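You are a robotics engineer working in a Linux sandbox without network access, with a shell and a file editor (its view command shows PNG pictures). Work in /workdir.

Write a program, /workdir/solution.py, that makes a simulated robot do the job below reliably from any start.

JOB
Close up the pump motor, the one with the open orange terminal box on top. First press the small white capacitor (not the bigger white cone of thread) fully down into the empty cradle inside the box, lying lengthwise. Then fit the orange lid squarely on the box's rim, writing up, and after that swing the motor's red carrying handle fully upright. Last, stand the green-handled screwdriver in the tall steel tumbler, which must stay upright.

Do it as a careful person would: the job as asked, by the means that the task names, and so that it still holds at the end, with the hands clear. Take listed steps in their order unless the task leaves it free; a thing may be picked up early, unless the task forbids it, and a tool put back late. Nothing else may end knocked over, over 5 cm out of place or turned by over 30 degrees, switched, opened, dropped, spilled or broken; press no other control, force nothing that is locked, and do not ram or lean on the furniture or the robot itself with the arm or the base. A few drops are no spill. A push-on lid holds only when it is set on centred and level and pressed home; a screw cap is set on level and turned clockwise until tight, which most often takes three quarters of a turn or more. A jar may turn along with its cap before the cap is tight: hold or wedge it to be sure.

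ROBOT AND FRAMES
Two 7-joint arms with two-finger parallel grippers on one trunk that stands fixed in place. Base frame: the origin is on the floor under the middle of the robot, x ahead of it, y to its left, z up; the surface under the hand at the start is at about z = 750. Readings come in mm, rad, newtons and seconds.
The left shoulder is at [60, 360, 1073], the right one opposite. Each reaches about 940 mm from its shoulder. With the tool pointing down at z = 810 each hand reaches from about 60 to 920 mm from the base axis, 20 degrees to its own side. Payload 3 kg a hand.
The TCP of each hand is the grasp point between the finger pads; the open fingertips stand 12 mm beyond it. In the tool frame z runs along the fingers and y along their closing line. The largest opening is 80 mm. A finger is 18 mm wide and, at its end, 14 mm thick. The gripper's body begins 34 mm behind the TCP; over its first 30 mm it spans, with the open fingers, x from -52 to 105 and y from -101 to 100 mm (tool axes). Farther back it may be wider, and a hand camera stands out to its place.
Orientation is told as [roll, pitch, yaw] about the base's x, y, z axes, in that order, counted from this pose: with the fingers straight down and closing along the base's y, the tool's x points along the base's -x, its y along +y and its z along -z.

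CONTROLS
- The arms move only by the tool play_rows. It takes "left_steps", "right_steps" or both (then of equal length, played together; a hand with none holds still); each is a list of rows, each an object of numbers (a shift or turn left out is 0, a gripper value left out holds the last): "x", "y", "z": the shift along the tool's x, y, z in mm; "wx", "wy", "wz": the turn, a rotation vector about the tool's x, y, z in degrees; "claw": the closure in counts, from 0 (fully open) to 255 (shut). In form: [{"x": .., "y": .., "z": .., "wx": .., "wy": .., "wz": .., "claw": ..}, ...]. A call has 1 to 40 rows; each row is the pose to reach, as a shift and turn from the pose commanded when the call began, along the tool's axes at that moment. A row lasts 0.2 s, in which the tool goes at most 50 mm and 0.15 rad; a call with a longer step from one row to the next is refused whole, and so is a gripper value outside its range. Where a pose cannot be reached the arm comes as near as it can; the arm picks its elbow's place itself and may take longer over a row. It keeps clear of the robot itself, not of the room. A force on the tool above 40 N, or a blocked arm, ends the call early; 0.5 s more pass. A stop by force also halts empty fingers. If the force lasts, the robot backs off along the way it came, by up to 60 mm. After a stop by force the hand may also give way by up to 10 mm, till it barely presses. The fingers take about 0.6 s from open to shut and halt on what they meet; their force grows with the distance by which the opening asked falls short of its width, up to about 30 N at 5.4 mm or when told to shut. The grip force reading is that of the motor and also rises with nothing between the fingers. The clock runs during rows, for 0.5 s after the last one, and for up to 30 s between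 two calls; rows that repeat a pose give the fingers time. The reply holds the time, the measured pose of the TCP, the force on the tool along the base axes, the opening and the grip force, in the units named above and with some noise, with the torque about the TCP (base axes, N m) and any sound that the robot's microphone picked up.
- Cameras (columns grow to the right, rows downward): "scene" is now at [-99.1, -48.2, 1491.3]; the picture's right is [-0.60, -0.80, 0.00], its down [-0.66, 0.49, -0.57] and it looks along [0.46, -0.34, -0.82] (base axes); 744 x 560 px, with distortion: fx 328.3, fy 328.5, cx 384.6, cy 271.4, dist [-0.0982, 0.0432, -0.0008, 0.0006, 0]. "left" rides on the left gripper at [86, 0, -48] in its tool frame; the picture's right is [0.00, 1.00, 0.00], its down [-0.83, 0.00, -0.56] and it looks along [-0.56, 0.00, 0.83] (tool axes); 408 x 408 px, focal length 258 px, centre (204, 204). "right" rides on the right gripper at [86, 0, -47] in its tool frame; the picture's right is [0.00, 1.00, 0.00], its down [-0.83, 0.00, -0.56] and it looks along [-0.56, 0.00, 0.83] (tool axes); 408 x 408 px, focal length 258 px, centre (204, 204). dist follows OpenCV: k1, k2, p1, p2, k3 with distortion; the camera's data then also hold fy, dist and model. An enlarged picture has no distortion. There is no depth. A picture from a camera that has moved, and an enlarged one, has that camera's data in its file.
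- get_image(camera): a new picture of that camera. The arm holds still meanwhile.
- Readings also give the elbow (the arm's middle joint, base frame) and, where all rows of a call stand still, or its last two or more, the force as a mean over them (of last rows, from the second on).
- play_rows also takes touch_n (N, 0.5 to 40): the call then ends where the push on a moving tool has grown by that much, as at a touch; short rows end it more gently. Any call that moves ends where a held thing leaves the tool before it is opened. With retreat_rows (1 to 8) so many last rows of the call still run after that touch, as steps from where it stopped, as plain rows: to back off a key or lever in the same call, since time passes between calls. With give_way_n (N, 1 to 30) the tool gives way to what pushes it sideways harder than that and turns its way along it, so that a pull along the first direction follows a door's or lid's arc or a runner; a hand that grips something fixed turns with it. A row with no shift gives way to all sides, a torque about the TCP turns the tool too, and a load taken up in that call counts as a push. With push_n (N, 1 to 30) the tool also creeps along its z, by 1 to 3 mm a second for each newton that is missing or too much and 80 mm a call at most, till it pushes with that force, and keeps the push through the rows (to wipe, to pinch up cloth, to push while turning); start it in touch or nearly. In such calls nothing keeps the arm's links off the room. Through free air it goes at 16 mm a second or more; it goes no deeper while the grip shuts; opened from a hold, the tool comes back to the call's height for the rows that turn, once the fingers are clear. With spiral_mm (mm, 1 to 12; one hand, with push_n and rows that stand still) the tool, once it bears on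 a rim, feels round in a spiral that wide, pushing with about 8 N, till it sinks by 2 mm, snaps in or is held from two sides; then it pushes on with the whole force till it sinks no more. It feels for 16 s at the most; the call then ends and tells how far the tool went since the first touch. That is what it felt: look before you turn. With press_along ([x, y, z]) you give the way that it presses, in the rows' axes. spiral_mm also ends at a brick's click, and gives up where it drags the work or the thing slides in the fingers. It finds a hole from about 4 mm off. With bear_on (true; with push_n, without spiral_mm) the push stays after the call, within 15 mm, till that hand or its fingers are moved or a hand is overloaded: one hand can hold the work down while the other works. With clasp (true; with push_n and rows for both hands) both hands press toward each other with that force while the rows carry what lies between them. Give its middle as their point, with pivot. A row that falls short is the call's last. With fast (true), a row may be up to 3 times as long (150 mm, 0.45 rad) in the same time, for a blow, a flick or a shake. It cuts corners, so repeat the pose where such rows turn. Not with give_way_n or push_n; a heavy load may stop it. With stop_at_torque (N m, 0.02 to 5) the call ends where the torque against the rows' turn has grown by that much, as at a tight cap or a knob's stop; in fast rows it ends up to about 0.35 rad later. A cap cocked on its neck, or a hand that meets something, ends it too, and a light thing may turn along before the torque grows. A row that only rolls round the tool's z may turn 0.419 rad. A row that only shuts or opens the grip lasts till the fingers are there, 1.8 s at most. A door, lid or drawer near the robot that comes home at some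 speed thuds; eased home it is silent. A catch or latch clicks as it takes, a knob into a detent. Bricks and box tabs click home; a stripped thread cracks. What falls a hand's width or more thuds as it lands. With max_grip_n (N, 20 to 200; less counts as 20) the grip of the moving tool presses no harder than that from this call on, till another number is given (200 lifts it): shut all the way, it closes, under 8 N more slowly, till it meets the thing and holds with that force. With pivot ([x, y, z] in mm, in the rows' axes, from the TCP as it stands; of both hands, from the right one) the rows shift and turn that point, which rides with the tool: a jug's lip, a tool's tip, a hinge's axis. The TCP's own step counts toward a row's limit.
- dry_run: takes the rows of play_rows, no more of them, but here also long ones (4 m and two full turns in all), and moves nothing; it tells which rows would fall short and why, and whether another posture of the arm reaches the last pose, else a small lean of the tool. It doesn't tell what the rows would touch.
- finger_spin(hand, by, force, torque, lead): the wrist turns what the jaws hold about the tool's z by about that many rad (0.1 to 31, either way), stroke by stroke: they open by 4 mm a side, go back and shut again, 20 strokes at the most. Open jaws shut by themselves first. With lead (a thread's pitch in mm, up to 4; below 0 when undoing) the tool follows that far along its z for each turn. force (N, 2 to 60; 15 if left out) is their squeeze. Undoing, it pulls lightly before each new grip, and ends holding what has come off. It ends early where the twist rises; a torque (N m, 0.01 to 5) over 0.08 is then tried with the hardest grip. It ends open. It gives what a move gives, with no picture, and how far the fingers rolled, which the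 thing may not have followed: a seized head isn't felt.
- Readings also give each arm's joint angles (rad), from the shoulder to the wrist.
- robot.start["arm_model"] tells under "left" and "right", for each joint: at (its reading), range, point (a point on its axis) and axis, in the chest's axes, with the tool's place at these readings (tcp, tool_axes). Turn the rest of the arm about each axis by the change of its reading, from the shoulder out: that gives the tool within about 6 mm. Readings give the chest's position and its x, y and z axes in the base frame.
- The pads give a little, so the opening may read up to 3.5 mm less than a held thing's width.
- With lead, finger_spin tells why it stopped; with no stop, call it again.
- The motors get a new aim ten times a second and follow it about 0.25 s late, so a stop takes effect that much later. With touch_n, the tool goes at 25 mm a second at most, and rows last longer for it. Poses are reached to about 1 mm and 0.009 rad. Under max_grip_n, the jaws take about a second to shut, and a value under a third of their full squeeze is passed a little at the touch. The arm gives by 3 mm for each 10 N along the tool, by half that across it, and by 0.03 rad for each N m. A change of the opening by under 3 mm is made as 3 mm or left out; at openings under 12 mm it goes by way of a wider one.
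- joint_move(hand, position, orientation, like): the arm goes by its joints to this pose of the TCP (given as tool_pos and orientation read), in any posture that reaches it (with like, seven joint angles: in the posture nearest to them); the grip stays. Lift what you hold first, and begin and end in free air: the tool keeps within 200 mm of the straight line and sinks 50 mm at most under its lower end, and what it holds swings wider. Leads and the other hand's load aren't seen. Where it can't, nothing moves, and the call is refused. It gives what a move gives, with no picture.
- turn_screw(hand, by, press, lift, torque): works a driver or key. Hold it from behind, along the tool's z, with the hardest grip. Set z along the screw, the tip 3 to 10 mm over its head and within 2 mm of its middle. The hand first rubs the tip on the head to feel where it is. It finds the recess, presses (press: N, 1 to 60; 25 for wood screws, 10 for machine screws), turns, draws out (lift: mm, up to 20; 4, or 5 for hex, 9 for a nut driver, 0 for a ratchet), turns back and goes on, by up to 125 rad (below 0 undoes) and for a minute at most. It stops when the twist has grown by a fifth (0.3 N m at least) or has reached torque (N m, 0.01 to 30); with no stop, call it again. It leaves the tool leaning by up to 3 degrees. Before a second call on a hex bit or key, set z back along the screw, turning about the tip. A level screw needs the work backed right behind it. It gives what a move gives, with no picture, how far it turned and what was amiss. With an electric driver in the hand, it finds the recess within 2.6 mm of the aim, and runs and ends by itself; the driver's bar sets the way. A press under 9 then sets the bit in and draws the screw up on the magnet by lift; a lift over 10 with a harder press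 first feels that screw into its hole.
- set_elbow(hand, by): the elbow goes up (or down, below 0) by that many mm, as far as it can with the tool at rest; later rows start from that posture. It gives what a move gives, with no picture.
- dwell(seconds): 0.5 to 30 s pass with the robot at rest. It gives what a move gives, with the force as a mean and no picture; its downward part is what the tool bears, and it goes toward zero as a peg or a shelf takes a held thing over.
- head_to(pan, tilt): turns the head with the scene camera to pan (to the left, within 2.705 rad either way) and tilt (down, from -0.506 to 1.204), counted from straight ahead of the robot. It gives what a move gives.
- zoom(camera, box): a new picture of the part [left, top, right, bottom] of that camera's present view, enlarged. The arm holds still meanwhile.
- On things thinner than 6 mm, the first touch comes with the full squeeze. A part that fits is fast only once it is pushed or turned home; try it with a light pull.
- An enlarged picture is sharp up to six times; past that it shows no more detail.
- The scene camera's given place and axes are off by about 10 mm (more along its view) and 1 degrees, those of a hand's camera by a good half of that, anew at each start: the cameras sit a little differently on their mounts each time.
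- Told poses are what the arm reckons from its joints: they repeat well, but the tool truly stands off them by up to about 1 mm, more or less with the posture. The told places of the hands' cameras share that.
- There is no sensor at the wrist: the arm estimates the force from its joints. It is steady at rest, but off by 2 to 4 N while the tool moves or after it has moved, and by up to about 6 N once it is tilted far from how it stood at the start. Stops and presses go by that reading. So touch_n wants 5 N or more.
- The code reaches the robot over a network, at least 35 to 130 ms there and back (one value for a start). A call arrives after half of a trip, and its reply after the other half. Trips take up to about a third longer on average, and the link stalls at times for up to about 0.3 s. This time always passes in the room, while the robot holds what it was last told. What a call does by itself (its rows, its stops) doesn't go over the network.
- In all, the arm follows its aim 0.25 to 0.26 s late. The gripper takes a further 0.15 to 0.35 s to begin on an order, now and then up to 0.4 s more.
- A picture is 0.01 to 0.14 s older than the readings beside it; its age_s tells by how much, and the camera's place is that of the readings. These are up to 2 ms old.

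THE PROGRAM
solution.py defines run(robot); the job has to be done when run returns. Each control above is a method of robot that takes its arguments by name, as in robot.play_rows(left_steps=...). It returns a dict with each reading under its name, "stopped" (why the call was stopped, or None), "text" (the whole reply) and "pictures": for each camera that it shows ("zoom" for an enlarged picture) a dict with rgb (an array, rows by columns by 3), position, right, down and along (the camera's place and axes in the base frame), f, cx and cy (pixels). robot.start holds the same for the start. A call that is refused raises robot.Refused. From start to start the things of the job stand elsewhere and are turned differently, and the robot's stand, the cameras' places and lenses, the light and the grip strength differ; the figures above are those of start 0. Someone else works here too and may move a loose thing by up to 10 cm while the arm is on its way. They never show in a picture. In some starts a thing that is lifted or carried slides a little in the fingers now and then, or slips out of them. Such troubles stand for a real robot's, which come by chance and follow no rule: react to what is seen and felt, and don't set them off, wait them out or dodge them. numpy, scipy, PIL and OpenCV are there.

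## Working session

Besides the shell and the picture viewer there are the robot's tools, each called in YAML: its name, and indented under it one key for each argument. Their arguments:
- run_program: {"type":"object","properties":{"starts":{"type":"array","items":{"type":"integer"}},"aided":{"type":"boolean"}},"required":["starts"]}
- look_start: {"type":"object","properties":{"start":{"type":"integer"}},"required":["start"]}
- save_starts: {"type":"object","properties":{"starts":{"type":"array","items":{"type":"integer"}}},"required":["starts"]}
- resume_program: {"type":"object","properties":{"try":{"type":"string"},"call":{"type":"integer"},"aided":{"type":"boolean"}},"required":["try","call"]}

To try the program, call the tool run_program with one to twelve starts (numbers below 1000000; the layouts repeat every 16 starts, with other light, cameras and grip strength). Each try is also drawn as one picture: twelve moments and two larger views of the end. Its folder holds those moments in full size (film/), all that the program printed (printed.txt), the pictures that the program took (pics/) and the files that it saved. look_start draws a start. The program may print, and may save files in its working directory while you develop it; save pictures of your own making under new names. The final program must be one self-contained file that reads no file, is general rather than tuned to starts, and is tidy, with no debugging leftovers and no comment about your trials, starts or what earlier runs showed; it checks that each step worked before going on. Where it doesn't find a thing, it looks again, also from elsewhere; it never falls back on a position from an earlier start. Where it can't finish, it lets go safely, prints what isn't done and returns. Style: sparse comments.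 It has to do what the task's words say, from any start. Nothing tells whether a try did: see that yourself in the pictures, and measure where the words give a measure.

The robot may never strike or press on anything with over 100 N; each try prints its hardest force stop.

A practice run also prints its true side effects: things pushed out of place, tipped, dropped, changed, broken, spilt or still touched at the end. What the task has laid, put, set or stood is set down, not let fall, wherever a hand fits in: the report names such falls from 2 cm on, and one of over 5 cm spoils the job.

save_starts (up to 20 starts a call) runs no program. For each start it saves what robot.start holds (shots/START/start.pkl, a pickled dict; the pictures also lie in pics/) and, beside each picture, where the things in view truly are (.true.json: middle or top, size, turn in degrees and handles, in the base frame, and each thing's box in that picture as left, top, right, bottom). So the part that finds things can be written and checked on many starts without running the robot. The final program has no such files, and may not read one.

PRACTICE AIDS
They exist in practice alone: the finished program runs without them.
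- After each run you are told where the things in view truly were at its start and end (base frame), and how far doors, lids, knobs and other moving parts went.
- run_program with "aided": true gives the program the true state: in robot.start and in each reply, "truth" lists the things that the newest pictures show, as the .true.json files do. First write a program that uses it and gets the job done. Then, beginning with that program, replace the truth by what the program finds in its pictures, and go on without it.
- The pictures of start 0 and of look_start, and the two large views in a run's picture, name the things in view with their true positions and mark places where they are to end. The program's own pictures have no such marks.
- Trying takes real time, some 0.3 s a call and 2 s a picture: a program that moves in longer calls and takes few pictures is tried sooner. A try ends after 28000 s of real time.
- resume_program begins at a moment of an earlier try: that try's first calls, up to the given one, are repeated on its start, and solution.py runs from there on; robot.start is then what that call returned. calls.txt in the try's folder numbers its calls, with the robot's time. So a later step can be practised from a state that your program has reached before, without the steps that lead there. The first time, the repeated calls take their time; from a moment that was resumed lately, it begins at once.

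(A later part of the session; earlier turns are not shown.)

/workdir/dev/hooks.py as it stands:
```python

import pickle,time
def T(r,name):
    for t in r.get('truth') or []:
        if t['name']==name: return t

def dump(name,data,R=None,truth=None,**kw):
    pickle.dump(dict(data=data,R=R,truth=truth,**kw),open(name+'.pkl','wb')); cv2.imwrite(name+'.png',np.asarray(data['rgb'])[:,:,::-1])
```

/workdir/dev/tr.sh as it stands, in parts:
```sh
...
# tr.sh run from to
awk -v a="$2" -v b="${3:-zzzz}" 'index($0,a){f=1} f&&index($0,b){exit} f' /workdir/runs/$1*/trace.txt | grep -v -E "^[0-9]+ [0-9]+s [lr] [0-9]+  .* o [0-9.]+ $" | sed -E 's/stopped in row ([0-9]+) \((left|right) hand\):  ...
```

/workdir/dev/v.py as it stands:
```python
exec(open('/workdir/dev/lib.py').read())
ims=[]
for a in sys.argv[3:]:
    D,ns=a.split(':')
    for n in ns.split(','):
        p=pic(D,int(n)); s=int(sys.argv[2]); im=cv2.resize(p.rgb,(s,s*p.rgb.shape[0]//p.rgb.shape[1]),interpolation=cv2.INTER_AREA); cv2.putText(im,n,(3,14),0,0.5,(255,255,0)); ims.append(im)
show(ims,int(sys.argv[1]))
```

run_program:
  starts: [32,33,34,39,40,43,44,45,46,38]
  aided: true

```text
start 32: the program ran to its end; ended at 316 s after 188 calls; force stops 0; side effects: none; picture: runs/019_start32/film.png
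truly, at the start (base frame, mm): new capacitor middle [585.0, -54.0, 766.0], turned -105.0 degrees; capacitor cradle top [415.0, -182.0, 869.0], turned -79.0 degrees; terminal box lid middle [385.0, -5.0, 763.0], turned -94.0 degrees; terminal box rim top [429.0, -179.0, 902.0], turned -79.0 degrees; carrying handle middle [486.0, -168.0, 862.0], turned to -110.0 degrees (shut -110.0, open 0.0); green screwdriver middle [750.0, -239.0, 760.0], turned -90.0 degrees; steel tumbler middle [383.0, -504.0, 807.0], turned 90.0 degrees; motor fan middle [416.0, -110.0, 812.0], turned to 0.0 degrees (shut 0.0, open 360.0); 13 mm steel nut middle [380.0, 95.0, 753.0], turned -90.0 degrees; pump motor middle [433.0, -197.0, 826.0], turned -79.0 degrees; casing bolt middle [396.0, 111.0, 753.0], turned 124.0 degrees; lid screw middle [424.0, -362.0, 753.0], turned -68.0 degrees; white thread cone middle [578.0, -397.0, 777.0], turned -69.0 degrees; rusty casing bolt middle [414.0, 123.0, 753.0], turned 90.0 degrees; lid screw middle [400.0, -355.0, 753.0], turned 2.0 degrees; thick cotton string middle [399.0, -392.0, 752.0]
truly, at the end (base frame, mm): new capacitor middle [415.0, -180.0, 886.0], turned -85.0 degrees; capacitor cradle top [415.0, -182.0, 869.0], turned -79.0 degrees; terminal box lid middle [428.0, -179.0, 912.0], turned -79.0 degrees; terminal box rim top [429.0, -179.0, 902.0], turned -79.0 degrees; carrying handle middle [429.0, -179.0, 945.0], turned to -0.0 degrees (shut -110.0, open 0.0); green screwdriver middle [385.0, -507.0, 832.0], turned 62.0 degrees; steel tumbler middle [388.0, -498.0, 807.0], turned 91.0 degrees; 14 mm wrench socket middle [449.0, -693.0, 764.0], turned 129.0 degrees; steel gear middle [463.0, -653.0, 760.0], turned -90.0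 degrees; round tin middle [475.0, -672.0, 766.0], turned -90.0 degrees; yellow screwdriver middle [488.0, -760.0, 762.0], turned 3.0 degrees; 17 mm wrench socket middle [493.0, -696.0, 766.0], turned 37.0 degrees; 12 mm wrench socket middle [509.0, -660.0, 769.0], turned -90.0 degrees; combination spanner middle [478.0, -504.0, 754.0], turned -107.0 degrees; thin wire offcut middle [475.0, -471.0, 755.0]; rewound stator middle [615.0, -655.0, 801.0], turned -90.0 degrees
truly, parts that move: carrying handle turns from -110 (shut) to 0 (open) degrees: -110 at the start, -110 to 0 on the way, -0 at the end; motor fan turns from 0 (shut) to 360 (open) degrees: 0 at the start, 0 to 0 on the way, -0 at the end; pliers handle turns from 0 (shut) to 30 (open) degrees: -0 at the start, -0 to -0 on the way, -0 at the end; cooler motor shaft turns from 0 (shut) to 360 (open) degrees: -0 at the start, -0 to -0 on the way, -0 at the end

start 33: the program ran to its end; ended at 829 s after 468 calls; force stops 1, the hardest at 40 N; side effects: tumbler tipped; tumbler was pushed out of place; picture: runs/019_start33/film.png
truly, at the start (base frame, mm): new capacitor middle [616.0, 421.0, 766.0], turned -144.0 degrees; capacitor cradle top [515.0, 118.0, 869.0], turned -79.0 degrees; terminal box lid middle [510.0, 307.0, 763.0], turned -33.0 degrees; terminal box rim top [529.0, 121.0, 902.0], turned -79.0 degrees; carrying handle middle [586.0, 132.0, 862.0], turned to -110.0 degrees (shut -110.0, open 0.0); green screwdriver middle [850.0, 61.0, 760.0], turned -90.0 degrees; steel tumbler middle [486.0, -243.0, 808.0], turned 105.0 degrees; pump motor middle [533.0, 103.0, 826.0], turned -79.0 degrees; rusty casing bolt middle [514.0, 423.0, 753.0], turned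 90.0 degrees; white thread middle [466.0, -104.0, 751.0]; casing bolt middle [546.0, 452.0, 753.0], turned -34.0 degrees; casing bolt middle [496.0, 411.0, 753.0], turned 124.0 degrees; thick cotton string middle [499.0, -92.0, 752.0]; 13 mm steel nut middle [480.0, 395.0, 753.0], turned -90.0 degrees; motor fan middle [516.0, 190.0, 812.0], turned to 0.0 degrees (shut 0.0, open 360.0); cotton string middle [579.0, 504.0, 752.0]
truly, at the end (base frame, mm): capacitor cradle top [515.0, 118.0, 869.0], turned -79.0 degrees; terminal box lid middle [528.0, 121.0, 912.0], turned -79.0 degrees; terminal box rim top [529.0, 121.0, 902.0], turned -79.0 degrees; carrying handle middle [530.0, 121.0, 945.0], turned to -1.0 degrees (shut -110.0, open 0.0); green screwdriver middle [626.0, -232.0, 769.0], turned 139.0 degrees; steel tumbler middle [586.0, -213.0, 788.0], turned -95.0 degrees; brass impeller middle [485.0, 502.0, 757.0], turned -90.0 degrees; ceiling fan cover middle [561.0, 672.0, 771.0], turned -90.0 degrees
truly, parts that move: carrying handle turns from -110 (shut) to 0 (open) degrees: -110 at the start, -110 to 0 on the way, -1 at the end; motor fan turns from 0 (shut) to 360 (open) degrees: 0 at the start, 0 to 0 on the way, -0 at the end; pliers handle turns from 0 (shut) to 30 (open) degrees: -0 at the start, -0 to -0 on the way, -0 at the end; tester dial turns from 0 (shut) to 110 (open) degrees: 0 at the start, 0 to 0 on the way, 0 at the end; test switch turns from -25 (shut) to 25 (open) degrees: -25 at the start, -25 to -25 on the way, -25 at the end; cooler motor shaft turns from 0 (shut) to 360 (open) degrees: 0 at the start, 0 to 0 on the way, 0 at the end
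stand_driver: the screwdriver is not standing in the tumbler
stand_driver: the tumbler is not to be seen
stand_driver: the tumbler is not to be seen
stand_driver: the tumbler is not to be seen
stand_driver: the tumbler is not to be seen
stand_driver: no camera can be brought there
Not done: the screwdriver

start 34: the program ran to its end; ended at 552 s after 304 calls; force stops 0; side effects: none; picture: runs/019_start34/film.png
truly, at the start (base frame, mm): new capacitor middle [700.0, 168.0, 766.0], turned -90.0 degrees; capacitor cradle top [515.0, 18.0, 869.0], turned -79.0 degrees; terminal box lid middle [496.0, 191.0, 763.0], turned -4.0 degrees; terminal box rim top [529.0, 21.0, 902.0], turned -79.0 degrees; carrying handle middle [586.0, 32.0, 862.0], turned to -110.0 degrees (shut -110.0, open 0.0); green screwdriver middle [850.0, -39.0, 760.0], turned -90.0 degrees; steel tumbler middle [511.0, -286.0, 807.0], turned -90.0 degrees; motor fan middle [516.0, 90.0, 812.0], turned to 0.0 degrees (shut 0.0, open 360.0); black motor cable middle [595.0, 56.0, 809.0]; rusty casing bolt middle [514.0, 323.0, 753.0], turned 90.0 degrees; casing bolt middle [496.0, 311.0, 753.0], turned 124.0 degrees; 13 mm steel nut middle [480.0, 295.0, 753.0], turned -90.0 degrees; shaft seal middle [656.0, 233.0, 753.0], turned -90.0 degrees; casing bolt middle [546.0, 352.0, 753.0], turned -34.0 degrees; lid screw middle [628.0, 139.0, 753.0], turned 62.0 degrees; lid screw middle [639.0, 146.0, 753.0], turned -118.0 degrees
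truly, at the end (base frame, mm): capacitor cradle top [515.0, 18.0, 869.0], turned -79.0 degrees; terminal box lid middle [529.0, 21.0, 912.0], turned -79.0 degrees; terminal box rim top [529.0, 21.0, 902.0], turned -79.0 degrees; carrying handle middle [529.0, 21.0, 945.0], turned to -0.0 degrees (shut -110.0, open 0.0); green screwdriver middle [517.0, -292.0, 832.0], turned 135.0 degrees; steel tumbler middle [510.0, -285.0, 807.0], turned -90.0 degrees; yellow screwdriver middle [588.0, -560.0, 762.0], turned 3.0 degrees
truly, parts that move: carrying handle turns from -110 (shut) to 0 (open) degrees: -110 at the start, -110 to 0 on the way, -0 at the end; motor fan turns from 0 (shut) to 360 (open) degrees: 0 at the start, 0 to 0 on the way, -0 at the end; pliers handle turns from 0 (shut) to 30 (open) degrees: -0 at the start, -0 to -0 on the way, -0 at the end; cooler motor shaft turns from 0 (shut) to 360 (open) degrees: -0 at the start, -0 to -0 on the way, 0 at the end
stand_driver: the tumbler is not to be seen

start 39: the program ran to its end; ended at 538 s after 356 calls; force stops 0; side effects: none; picture: runs/019_start39/film.png
truly, at the start (base frame, mm): new capacitor middle [608.0, -53.0, 766.0], turned 87.0 degrees; capacitor cradle top [465.0, -182.0, 869.0], turned -79.0 degrees; terminal box lid middle [484.0, 4.0, 763.0], turned -173.0 degrees; terminal box rim top [479.0, -179.0, 902.0], turned -79.0 degrees; carrying handle middle [536.0, -168.0, 862.0], turned to -110.0 degrees (shut -110.0, open 0.0); green screwdriver middle [800.0, -239.0, 760.0], turned -90.0 degrees; steel tumbler middle [439.0, -560.0, 808.0], turned -169.0 degrees; motor fan middle [466.0, -110.0, 812.0], turned to 0.0 degrees (shut 0.0, open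 360.0); white thread middle [417.0, -403.0, 751.0]; pump motor middle [483.0, -197.0, 826.0], turned -79.0 degrees; thick cotton string middle [449.0, -392.0, 752.0]; lid screw middle [474.0, -362.0, 753.0], turned -68.0 degrees; black motor cable middle [545.0, -144.0, 809.0]; long tie bolt middle [514.0, -468.0, 753.0], turned -126.0 degrees; thin wire offcut middle [525.0, -471.0, 755.0]; pliers handle middle [552.0, -321.0, 756.0], turned to -0.0 degrees (shut 0.0, open 30.0)
truly, at the end (base frame, mm): new capacitor middle [464.0, -172.0, 886.0], turned -77.0 degrees; capacitor cradle top [465.0, -182.0, 869.0], turned -79.0 degrees; terminal box lid middle [484.0, 4.0, 763.0], turned -173.0 degrees; terminal box rim top [479.0, -179.0, 902.0], turned -79.0 degrees; carrying handle middle [536.0, -168.0, 862.0], turned to -110.0 degrees (shut -110.0, open 0.0); green screwdriver middle [800.0, -239.0, 760.0], turned -90.0 degrees; steel tumbler middle [439.0, -560.0, 808.0], turned -169.0 degrees; 14 mm wrench socket middle [499.0, -693.0, 764.0], turned 129.0 degrees; steel gear middle [513.0, -653.0, 760.0], turned -90.0 degrees; yellow screwdriver middle [538.0, -760.0, 762.0], turned 3.0 degrees; round tin middle [525.0, -672.0, 766.0], turned -90.0 degrees; 17 mm wrench socket middle [543.0, -696.0, 766.0], turned 37.0 degrees; 12 mm wrench socket middle [559.0, -660.0, 769.0], turned -90.0 degrees
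truly, parts that move: carrying handle turns from -110 (shut) to 0 (open) degrees: -110 at the start, -110 to -110 on the way, -110 at the end; motor fan turns from 0 (shut) to 360 (open) degrees: 0 at the start, 0 to 0 on the way, 0 at the end; pliers handle turns from 0 (shut) to 30 (open) degrees: -0 at the start, -0 to -0 on the way, -0 at the end; cooler motor shaft turns from 0 (shut) to 360 (open) degrees: -0 at the start, -0 to -0 on the way, -0 at the end
fit_capacitor: the capacitor is not down in its cradle
fit_capacitor: the capacitor is not down in its cradle
fit_capacitor: the capacitor is not down in its cradle
fit_capacitor: the capacitor is not down in its cradle
fit_capacitor: the capacitor is not down in its cradle
fit_capacitor: the capacitor is not down in its cradle
Not done: the capacitor, the lid, the handle, the screwdriver

start 40: the program ran to its end; ended at 1079 s after 613 calls; force stops 0; side effects: tumbler tipped; green driver on the floor; grey wire on the floor; tumbler was pushed out of place; grey wire was pushed out of place; picture: runs/019_start40/film.png
truly, at the start (base frame, mm): new capacitor middle [700.0, 68.0, 766.0], turned -90.0 degrees; capacitor cradle top [515.0, -82.0, 869.0], turned -79.0 degrees; terminal box lid middle [502.0, 69.0, 763.0], turned -176.0 degrees; terminal box rim top [529.0, -79.0, 902.0], turned -79.0 degrees; carrying handle middle [586.0, -68.0, 862.0], turned to -110.0 degrees (shut -110.0, open 0.0); green screwdriver middle [850.0, -139.0, 760.0], turned -90.0 degrees; steel tumbler middle [486.0, -416.0, 807.0], turned -84.0 degrees; motor fan middle [516.0, -10.0, 812.0], turned to 0.0 degrees (shut 0.0, open 360.0); black motor cable middle [595.0, -44.0, 809.0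]; shaft seal middle [656.0, 133.0, 753.0], turned -90.0 degrees; lid screw middle [628.0, 39.0, 753.0], turned 62.0 degrees; lid screw middle [639.0, 46.0, 753.0], turned -118.0 degrees; pump motor middle [533.0, -97.0, 826.0], turned -79.0 degrees; rusty casing bolt middle [514.0, 223.0, 753.0], turned 90.0 degrees; casing bolt middle [496.0, 211.0, 753.0], turned 124.0 degrees; ring spanner middle [723.0, 191.0, 754.0], turned 65.0 degrees
truly, at the end (base frame, mm): new capacitor middle [515.0, -84.0, 886.0], turned -80.0 degrees; capacitor cradle top [515.0, -82.0, 869.0], turned -79.0 degrees; terminal box lid middle [529.0, -78.0, 912.0], turned 101.0 degrees; terminal box rim top [529.0, -79.0, 902.0], turned -79.0 degrees; carrying handle middle [529.0, -79.0, 945.0], turned to -0.0 degrees (shut -110.0, open 0.0); green screwdriver middle [-177.0, -256.0, 10.0], turned -177.0 degrees; yellow screwdriver middle [588.0, -660.0, 762.0], turned 3.0 degrees; 14 mm wrench socket middle [549.0, -593.0, 764.0], turned 129.0 degrees
truly, parts that move: carrying handle turns from -110 (shut) to 0 (open) degrees: -110 at the start, -110 to -0 on the way, -0 at the end; motor fan turns from 0 (shut) to 360 (open) degrees: 0 at the start, 0 to 0 on the way, -0 at the end; pliers handle turns from 0 (shut) to 30 (open) degrees: -0 at the start, -0 to -0 on the way, -0 at the end; cooler motor shaft turns from 0 (shut) to 360 (open) degrees: -0 at the start, -0 to -0 on the way, -0 at the end; tester dial turns from 0 (shut) to 110 (open) degrees: 0 at the start, 0 to 0 on the way, 0 at the end
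stand_driver: the screwdriver is not standing in the tumbler
stand_driver: the tumbler is not to be seen
stand_driver: the tumbler is not to be seen
stand_driver: the tumbler is not to be seen
stand_driver: the tumbler is not to be seen
stand_driver: the tumbler is not to be seen
Not done: the screwdriver

start 43: the program ran to its end; ended at 835 s after 557 calls; force stops 0; side effects: thread cone was pushed out of place; green sleeve was pushed out of place; tape roll was pushed out of place; fan stator was pushed out of place; washer was pushed out of place; blue lead was pushed out of place; picture: runs/019_start43/film.png
truly, at the start (base frame, mm): new capacitor middle [750.0, 18.0, 766.0], turned -90.0 degrees; capacitor cradle top [565.0, -132.0, 869.0], turned -79.0 degrees; terminal box lid middle [545.0, 28.0, 763.0], turned 14.0 degrees; terminal box rim top [579.0, -129.0, 902.0], turned -79.0 degrees; carrying handle middle [636.0, -118.0, 862.0], turned to -110.0 degrees (shut -110.0, open 0.0); green screwdriver middle [900.0, -189.0, 760.0], turned -90.0 degrees; steel tumbler middle [535.0, -405.0, 807.0], turned 9.0 degrees; motor fan middle [566.0, -60.0, 812.0], turned to 0.0 degrees (shut 0.0, open 360.0); 13 mm steel nut middle [530.0, 145.0, 753.0], turned -90.0 degrees; casing bolt middle [546.0, 161.0, 753.0], turned 124.0 degrees; rusty casing bolt middle [564.0, 173.0, 753.0], turned 90.0 degrees; white thread middle [516.0, -353.0, 751.0]; thick cotton string middle [549.0, -342.0, 752.0]; casing bolt middle [596.0, 202.0, 753.0], turned -34.0 degrees; pump motor middle [583.0, -148.0, 826.0], turned -79.0 degrees; black motor cable middle [645.0, -94.0, 809.0]
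truly, at the end (base frame, mm): new capacitor middle [565.0, -133.0, 886.0], turned -85.0 degrees; capacitor cradle top [565.0, -132.0, 869.0], turned -79.0 degrees; terminal box lid middle [578.0, -129.0, 912.0], turned 101.0 degrees; terminal box rim top [579.0, -129.0, 902.0], turned -79.0 degrees; carrying handle middle [580.0, -129.0, 945.0], turned to -1.3 degrees (shut -110.0, open 0.0); green screwdriver middle [810.0, -262.0, 760.0], turned 28.0 degrees; steel tumbler middle [535.0, -405.0, 807.0], turned 9.0 degrees
truly, parts that move: carrying handle turns from -110 (shut) to 0 (open) degrees: -110 at the start, -110 to 0 on the way, -1.3 at the end; motor fan turns from 0 (shut) to 360 (open) degrees: 0 at the start, 0 to 0 on the way, 0 at the end; pliers handle turns from 0 (shut) to 30 (open) degrees: -0 at the start, -0 to 0.4 on the way, 0.4 at the end; cooler motor shaft turns from 0 (shut) to 360 (open) degrees: -0 at the start, -0 to -0 on the way, -0 at the end
ready_driver: no room to grip the screwdriver
ready_driver: no room to grip the screwdriver
stand_driver: something is in the way of the hand
stand_driver: something is in the way of the hand
stand_driver: something is in the way of the hand
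stand_driver: something is in the way of the hand
stand_driver: something is in the way of the hand
stand_driver: something is in the way of the hand
Not done: the screwdriver

start 44: the program ran to its end; ended at 890 s after 509 calls; force stops 0; side effects: tumbler tipped; washer was pushed out of place; tumbler was pushed out of place; picture: runs/019_start44/film.png
truly, at the start (base frame, mm): new capacitor middle [650.0, 18.0, 766.0], turned -90.0 degrees; capacitor cradle top [465.0, -132.0, 869.0], turned -79.0 degrees; terminal box lid middle [500.0, 65.0, 763.0], turned -90.0 degrees; terminal box rim top [479.0, -129.0, 902.0], turned -79.0 degrees; carrying handle middle [536.0, -118.0, 862.0], turned to -110.0 degrees (shut -110.0, open 0.0); green screwdriver middle [800.0, -189.0, 760.0], turned -90.0 degrees; steel tumbler middle [431.0, -395.0, 807.0], turned 176.0 degrees; white thread cone middle [628.0, -347.0, 777.0], turned -69.0 degrees; teal wire middle [600.0, -338.0, 761.0]; teal wire middle [597.0, -304.0, 760.0]; red pliers middle [572.0, -287.0, 756.0], turned -151.0 degrees; red motor lead middle [654.0, -235.0, 776.0]; pliers handle middle [552.0, -271.0, 756.0], turned to -0.0 degrees (shut 0.0, open 30.0); thin wire offcut middle [534.0, -420.0, 757.0]; rusty 12 mm nut middle [556.0, -409.0, 753.0], turned -21.0 degrees; thin wire offcut middle [525.0, -421.0, 755.0]
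truly, at the end (base frame, mm): capacitor cradle top [465.0, -132.0, 869.0], turned -79.0 degrees; terminal box lid middle [479.0, -130.0, 912.0], turned -79.0 degrees; terminal box rim top [479.0, -129.0, 902.0], turned -79.0 degrees; carrying handle middle [479.0, -129.0, 945.0], turned to -0.0 degrees (shut -110.0, open 0.0); green screwdriver middle [596.0, -513.0, 764.0], turned 165.0 degrees; steel tumbler middle [502.0, -479.0, 786.0], turned -123.0 degrees; 14 mm wrench socket middle [499.0, -643.0, 764.0], turned 129.0 degrees; yellow screwdriver middle [538.0, -710.0, 762.0], turned 3.0 degrees; steel gear middle [513.0, -603.0, 760.0], turned -90.0 degrees; round tin middle [525.0, -622.0, 766.0], turned -90.0 degrees; 17 mm wrench socket middle [543.0, -646.0, 766.0], turned 37.0 degrees; 12 mm wrench socket middle [559.0, -610.0, 769.0], turned -90.0 degrees
truly, parts that move: carrying handle turns from -110 (shut) to 0 (open) degrees: -110 at the start, -110 to 0 on the way, -0 at the end; pliers handle turns from 0 (shut) to 30 (open) degrees: -0 at the start, -0 to -0 on the way, -0 at the end; motor fan turns from 0 (shut) to 360 (open) degrees: 0 at the start, 0 to 0 on the way, -0 at the end; cooler motor shaft turns from 0 (shut) to 360 (open) degrees: -0 at the start, -0 to -0 on the way, 0 at the end; tester dial turns from 0 (shut) to 110 (open) degrees: 0 at the start, 0 to 0 on the way, 0 at the end
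stand_driver: it slipped out of the fingers
stand_driver: the tip did not meet the tumbler's floor
stand_driver: the screwdriver is not standing in the tumbler
stand_driver: the tumbler is not to be seen
stand_driver: the tumbler is not to be seen
stand_driver: the tumbler is not to be seen
Not done: the screwdriver

start 45: the program ran to its end; ended at 357 s after 212 calls; force stops 0; side effects: none; picture: runs/019_start45/film.png
truly, at the start (base frame, mm): new capacitor middle [481.0, 64.0, 766.0], turned 1.0 degrees; capacitor cradle top [415.0, -182.0, 869.0], turned -79.0 degrees; terminal box lid middle [438.0, -16.0, 763.0], turned 170.0 degrees; terminal box rim top [429.0, -179.0, 902.0], turned -79.0 degrees; carrying handle middle [486.0, -168.0, 862.0], turned to -110.0 degrees (shut -110.0, open 0.0); green screwdriver middle [750.0, -239.0, 760.0], turned -90.0 degrees; steel tumbler middle [411.0, -485.0, 807.0], turned -90.0 degrees; pump motor middle [433.0, -197.0, 826.0], turned -79.0 degrees; motor fan middle [416.0, -110.0, 812.0], turned to 0.0 degrees (shut 0.0, open 360.0); white thread middle [367.0, -403.0, 751.0]; thick cotton string middle [399.0, -392.0, 752.0]; 13 mm steel nut middle [380.0, 95.0, 753.0], turned -90.0 degrees; long tie bolt middle [464.0, -468.0, 753.0], turned -126.0 degrees; pliers handle middle [502.0, -321.0, 756.0], turned to -0.0 degrees (shut 0.0, open 30.0); casing bolt middle [396.0, 111.0, 753.0], turned 124.0 degrees; red pliers middle [522.0, -337.0, 756.0], turned -151.0 degrees
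truly, at the end (base frame, mm): new capacitor middle [416.0, -181.0, 886.0], turned -79.0 degrees; capacitor cradle top [415.0, -182.0, 869.0], turned -79.0 degrees; terminal box lid middle [428.0, -180.0, 912.0], turned 101.0 degrees; terminal box rim top [429.0, -179.0, 902.0], turned -79.0 degrees; carrying handle middle [430.0, -179.0, 945.0], turned to -1.5 degrees (shut -110.0, open 0.0); green screwdriver middle [415.0, -477.0, 832.0], turned -120.0 degrees; steel tumbler middle [411.0, -486.0, 807.0], turned -90.0 degrees; 14 mm wrench socket middle [449.0, -693.0, 764.0], turned 129.0 degrees; steel gear middle [463.0, -653.0, 760.0], turned -90.0 degrees; round tin middle [475.0, -672.0, 766.0], turned -90.0 degrees; yellow screwdriver middle [488.0, -760.0, 762.0], turned 3.0 degrees; 17 mm wrench socket middle [493.0, -696.0, 766.0], turned 37.0 degrees; 12 mm wrench socket middle [509.0, -660.0, 769.0], turned -90.0 degrees; combination spanner middle [478.0, -504.0, 754.0], turned -107.0 degrees; thin wire offcut middle [475.0, -471.0, 755.0]; rewound stator middle [615.0, -655.0, 801.0], turned -90.0 degrees
truly, parts that move: carrying handle turns from -110 (shut) to 0 (open) degrees: -110 at the start, -110 to -0.1 on the way, -1.5 at the end; motor fan turns from 0 (shut) to 360 (open) degrees: 0 at the start, 0 to 0 on the way, -0 at the end; pliers handle turns from 0 (shut) to 30 (open) degrees: -0 at the start, -0 to -0 on the way, -0 at the end; cooler motor shaft turns from 0 (shut) to 360 (open) degrees: -0 at the start, -0 to -0 on the way, -0 at the end
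fit_lid: something is in the way of the lid

start 46: the program ran to its end; ended at 615 s after 312 calls; force stops 0; side effects: none; picture: runs/019_start46/film.png
truly, at the start (base frame, mm): new capacitor middle [700.0, 168.0, 766.0], turned -90.0 degrees; capacitor cradle top [515.0, 18.0, 869.0], turned -79.0 degrees; terminal box lid middle [547.0, 198.0, 763.0], turned 111.0 degrees; terminal box rim top [529.0, 21.0, 902.0], turned -79.0 degrees; carrying handle middle [586.0, 32.0, 862.0], turned to -110.0 degrees (shut -110.0, open 0.0); green screwdriver middle [850.0, -39.0, 760.0], turned -90.0 degrees; steel tumbler middle [511.0, -285.0, 807.0], turned -90.0 degrees; motor fan middle [516.0, 90.0, 812.0], turned to 0.0 degrees (shut 0.0, open 360.0); lid screw middle [524.0, -162.0, 753.0], turned -68.0 degrees; pump motor middle [533.0, 3.0, 826.0], turned -79.0 degrees; lid screw middle [500.0, -155.0, 753.0], turned 2.0 degrees; thick cotton string middle [499.0, -192.0, 752.0]; white thread cone middle [678.0, -197.0, 777.0], turned -69.0 degrees; thin wire offcut middle [584.0, -270.0, 757.0]; thin wire offcut middle [575.0, -271.0, 755.0]; long tie bolt middle [564.0, -268.0, 753.0], turned -126.0 degrees
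truly, at the end (base frame, mm): capacitor cradle top [515.0, 18.0, 869.0], turned -79.0 degrees; terminal box lid middle [529.0, 20.0, 912.0], turned 101.0 degrees; terminal box rim top [529.0, 21.0, 902.0], turned -79.0 degrees; carrying handle middle [529.0, 21.0, 945.0], turned to -0.0 degrees (shut -110.0, open 0.0); green screwdriver middle [514.0, -291.0, 833.0], turned 139.0 degrees; steel tumbler middle [507.0, -284.0, 807.0], turned -89.0 degrees; yellow screwdriver middle [588.0, -560.0, 762.0], turned 3.0 degrees
truly, parts that move: carrying handle turns from -110 (shut) to 0 (open) degrees: -110 at the start, -110 to 0 on the way, -0 at the end; motor fan turns from 0 (shut) to 360 (open) degrees: 0 at the start, 0 to 0 on the way, -0 at the end; pliers handle turns from 0 (shut) to 30 (open) degrees: -0 at the start, -0 to -0 on the way, -0 at the end; cooler motor shaft turns from 0 (shut) to 360 (open) degrees: -0 at the start, -0 to -0 on the way, -0 at the end
stand_driver: it slipped out of the fingers
stand_driver: the tumbler is not to be seen

start 38: the program ran to its end; ended at 315 s after 174 calls; force stops 0; side effects: none; picture: runs/019_start38/film.png
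truly, at the start (base frame, mm): new capacitor middle [700.0, 268.0, 766.0], turned -90.0 degrees; capacitor cradle top [515.0, 118.0, 869.0], turned -79.0 degrees; terminal box lid middle [537.0, 296.0, 763.0], turned 49.0 degrees; terminal box rim top [529.0, 121.0, 902.0], turned -79.0 degrees; carrying handle middle [586.0, 132.0, 862.0], turned to -110.0 degrees (shut -110.0, open 0.0); green screwdriver middle [850.0, 61.0, 760.0], turned -90.0 degrees; steel tumbler middle [511.0, -186.0, 807.0], turned -90.0 degrees; motor fan middle [516.0, 190.0, 812.0], turned to 0.0 degrees (shut 0.0, open 360.0); 13 mm steel nut middle [480.0, 395.0, 753.0], turned -90.0 degrees; casing bolt middle [496.0, 411.0, 753.0], turned 124.0 degrees; rusty casing bolt middle [514.0, 423.0, 753.0], turned 90.0 degrees; brass impeller middle [485.0, 502.0, 757.0], turned -90.0 degrees; casing bolt middle [546.0, 452.0, 753.0], turned -34.0 degrees; pump motor middle [533.0, 102.0, 826.0], turned -79.0 degrees; black motor cable middle [595.0, 156.0, 809.0]; cotton string middle [564.0, 519.0, 753.0]
truly, at the end (base frame, mm): capacitor cradle top [515.0, 118.0, 869.0], turned -79.0 degrees; terminal box lid middle [529.0, 120.0, 912.0], turned 101.0 degrees; terminal box rim top [529.0, 121.0, 902.0], turned -79.0 degrees; carrying handle middle [529.0, 121.0, 945.0], turned to -0.4 degrees (shut -110.0, open 0.0); green screwdriver middle [491.0, -159.0, 867.0], turned 126.0 degrees; steel tumbler middle [511.0, -188.0, 807.0], turned -94.0 degrees; brass impeller middle [485.0, 502.0, 757.0], turned -90.0 degrees; ceiling fan cover middle [561.0, 672.0, 771.0], turned -90.0 degrees
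truly, parts that move: carrying handle turns from -110 (shut) to 0 (open) degrees: -110 at the start, -110 to 0 on the way, -0.4 at the end; motor fan turns from 0 (shut) to 360 (open) degrees: 0 at the start, 0 to 0 on the way, -0 at the end; pliers handle turns from 0 (shut) to 30 (open) degrees: -0 at the start, -0 to -0 on the way, -0 at the end
```

```bash
cd /workdir; for s in 33 40 38; do echo "== $s"; sed -n '/> take_driver/,$p' runs/019_start$s/trace.txt | grep -E "choose|^#|sd \[|tum \[|< find" | head -19 | sed -E 's/stopped in row ([0-9]+) \((left|right) hand\): (the force on the tool cha[a-z]* ?)?/STOP\1 /; s/\.0([],])/\1/g; s/, /,/g; s/ F \[[^]]*\]//' | cut -c1-190; done
```

```text
== 33
< find ([850.6,114.1,760.5],269.9,2642) cpu 0.6
choose left cost 3.2 gap 11 links 26 slack 11 yaw -91 [ 0.13 -0.31 -0.94] [849.4,128.1,769.4] cpu 0.2
# recheck 0.92 [0.1 0.  0. ] 0.3
# in hand [-1.2 -0.   0.1] share 0.84
152 255s l 40 {'touch_n': 12} [817.9,214.1,888] o 22.0  sd [819,150,865,-90,13] inhand [-59.1,-0.5,33.9]
153 256s l 3 {'touch_n': 12} [815.7,216.3,901.6] o 22.0  sd [816,152,879,-90,13] inhand [-59.4,-1.3,33.5]
154 262s l 24  [432,-275.2,1088.8] o 22.0  sd [392,-296,1038,-152,43] inhand [-59.4,-0.7,32.9]
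157 263s l 2  [388.5,-263.7,1089.1] o 22.0  sd [349,-285,1038,-152,43] inhand [-59.2,0,33.5]
159 264s l 2  [443.4,-232.3,1089.8] o 22.0  sd [403,-253,1039,-152,43] inhand [-59.5,-0.8,33.2]
< find ([490.3,-242.2,864],0,239) cpu 0.5
choose left cost 0.4 gap 23 links 112 slack 200 yaw 140 [ 0.73 -0.61 -0.31] [483.5,-236.5,969] cpu 0.1
161 269s l 20  [483.7,-236.9,1049] o 22.0  sd [493,-245,982,-36,94] inhand [-59.9,0.4,32.5]
# in hand [-1.2  0.   4.6] share 0.69
163 277s l 37 {'touch_n': 6} [496.8,-247.9,904.6] o 21.8 STOP37 sd [489,-243,837,141,76] inhand [-60.6,1.2,31.3]
# stand True [-0.03406071 -0.25332365 -0.80671513]
164 278s l 1  [496.8,-247.8,904.5] o 44.9  sd [585,-279,775,133,132] tum [560,-258,788,57,83]
165 280s l 5  [461.9,-218.7,935.2] o 44.9  sd [626,-232,769,139,60] tum [586,-213,788,-95,85]
# stand_driver: the screwdriver is not standing in the tumbler
# stand_driver: the tumbler is not to be seen
== 40
< find ([799.2,-89.2,760.5],284.8,3810) cpu 0.7
choose right cost 0.8 gap 10 links 8 slack 8 yaw -75 [ 0.  0. -1.] [795.6,-75.7,763] cpu 0.5
# recheck 0.90 [ 0.4 -0.5  0. ] 0.4
200 323s r 1  [796.3,-76.4,764.8] o 21.1  sd [813,-139,766,-75,35]
# in hand [-11.4  -0.   -2.2] share 0.50
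202 332s r 40 {'touch_n': 12} [744.2,-13.7,885.4] o 20.8  sd [760,-76,878,-76,36] inhand [-64.7,-0.3,-1.5]
203 333s r 2 {'touch_n': 12} [741.5,-12.1,895.8] o 20.8  sd [758,-75,888,-76,36] inhand [-65.5,0.1,-1.2]
204 338s r 22  [501.7,-481.8,1045.4] o 20.8  sd [517,-542,1025,-76,40] inhand [-65.4,-0.4,-1.3]
207 339s r 2  [462.8,-503.8,1045.8] o 20.8  sd [478,-564,1025,-76,40] inhand [-65.5,-0.5,-0.9]
209 340s r 2  [480,-442.4,1045.3] o 20.8  sd [496,-502,1025,-76,40] inhand [-65,0.5,-1.1]
< find ([484.8,-416.2,864],0,415) cpu 0.6
choose right cost 13.7 gap 7 links 67 slack 391 yaw -120 [0.5  0.87 0.  ] [482.7,-419.8,968.9] cpu 0.2
211 346s r 21  [482.9,-419.4,1048.3] o 20.8  sd [482,-420,983,66,92] inhand [-65.3,-0.5,-1]
# in hand [-11.   -0.   -0.2] share 0.69
213 353s r 35 {'touch_n': 6} [485.1,-416.9,902.8] o 20.8 STOP34 sd [482,-423,838,-124,87] inhand [-65.2,0.4,-1.1]
# stand True [ 0.70913118  0.01475244 -3.68398281]
214 354s r 1  [484.6,-416.8,902.8] o 45.0  sd [488,-434,837,131,92]
215 356s r 5  [457.1,-464.3,908] o 45.0  sd [470,-465,834,80,111] tum [476,-436,812,-82,21]
216 360s r 18  [451.5,-473.1,1070.6] o 45.0  thud sd [-177,-256,10,-177,180] tum [-243,-308,32,-102,84]
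== 38
< find ([849.5,112.7,760.5],269.8,1908) cpu 0.6
choose left cost 3.2 gap 13 links 11 slack 12 yaw -91 [ 0.13 -0.31 -0.94] [848.3,126.7,769.4] cpu 0.4
# recheck 0.92 [-0.4 -1.1  0. ] 0.3
# in hand [-2.8  0.  -0.6] share 0.63
152 257s l 40 {'touch_n': 12} [815.7,210.7,887.9] o 22.3  sd [817,149,865,-90,13] inhand [-56.9,-0.5,33.1]
153 258s l 3 {'touch_n': 12} [813.6,213.7,901.6] o 22.3  sd [815,152,879,-90,13] inhand [-56.9,-0.3,32.9]
154 264s l 24  [466.4,-233.6,1089.7] o 22.3  sd [438,-265,1039,-133,43] inhand [-56.7,-0.1,34]
157 265s l 2  [422.5,-224.9,1089] o 22.3  sd [394,-257,1039,-133,43] inhand [-57,0.2,33.1]
159 267s l 2  [474.4,-189.4,1089.9] o 22.3  sd [445,-221,1040,-133,43] inhand [-57.2,-0.8,32.9]
< find ([507.3,-185.6,864],0,138) cpu 0.6
choose left cost 0.2 gap 23 links 100 slack 232 yaw 120 [ 0.48 -0.82 -0.31] [502.9,-177.9,969.1] cpu 0.1
161 276s l 40  [501.1,-178.3,1140.9] o 22.3  sd [513,-184,1075,11,93] inhand [-58.5,-1.1,33]
162 278s l 5  [503.3,-178,1049.5] o 22.3  sd [511,-189,984,-54,94] inhand [-58.2,-1.1,32.9]
# in hand [ 3.8 -0.  27.4] share 0.43
choose left cost 0.2 gap 29 links 88 slack 229 yaw 120 [ 0.35 -0.6  -0.72] [500.5,-173.8,964.5] cpu 0.1
164 287s l 40  [500.8,-175.5,1130.1] o 22.3  sd [474,-236,1127,-120,37] inhand [-57.4,0.2,33]
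165 291s l 21  [501,-174.1,1043.9] o 22.3  sd [492,-157,980,120,66] inhand [-58.1,-1,32.8]
# in hand [-1.7 -0.   1.6] share 0.50
167 300s l 36 {'touch_n': 6} [511.4,-192.3,894] o 20.2 STOP36 sd [484,-144,864,121,36] inhand [-63.1,-0.4,1.7] tum [507,-181,810,-95,8] inhand [-48.6,-2,69.6]
```

```bash
cd /workdir; ls runs/019_start{33,38,40,44,46,34}/*slide* | sed 's/runs.019_start//; s/_slide.pkl//' | tr '\n' ' '; python dev/v.py 4 370 019_start33:151,162 019_start38:151,163,166 019_start40:201,212 019_start38:171
```

```text
33/p056 33/p151 33/p162 34/p080 34/p209 34/p285 34/p296 38/p056 38/p151 38/p163 38/p166 40/p095 40/p201 40/p212 44/p056 44/p151 44/p179 44/p220 44/p257 44/p269 46/p079 46/p177 46/p210 46/p290 46/p301 46/p303 
```

```bash
cd /workdir; ls; wc -l src/*.py; cat dev/mk.sh; ls runs | tail -30
```

```text
__pycache__
dev
pics
runs
shots
solution.py
src
start0
tab.py
  361 src/p1_core.py
   39 src/p2_motor.py
  105 src/p3_cam.py
   88 src/p4_see.py
  236 src/p5_things.py
  183 src/p6_plan.py
  187 src/p7_look.py
  412 src/p8_job.py
 1611 total
#!/bin/sh
cd /workdir; if [ "$1" = final ]; then cat src/p*.py > solution.py; else cat src/p*.py dev/hooks.py dev/trace.py $@ > solution.py; fi; python -m py_compile solution.py && wc -l solution.py
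015_start11
015_start2
015_start8
016_start1
016_start11
016_start2
016_start3
016_start7
016_start8
017_start19
017_start20
017_start21
017_start22
017_start25
017_start26
017_start28
017_start29
017_start30
017_start31
018_start22
019_start32
019_start33
019_start34
019_start38
019_start39
019_start40
019_start43
019_start44
019_start45
019_start46
```

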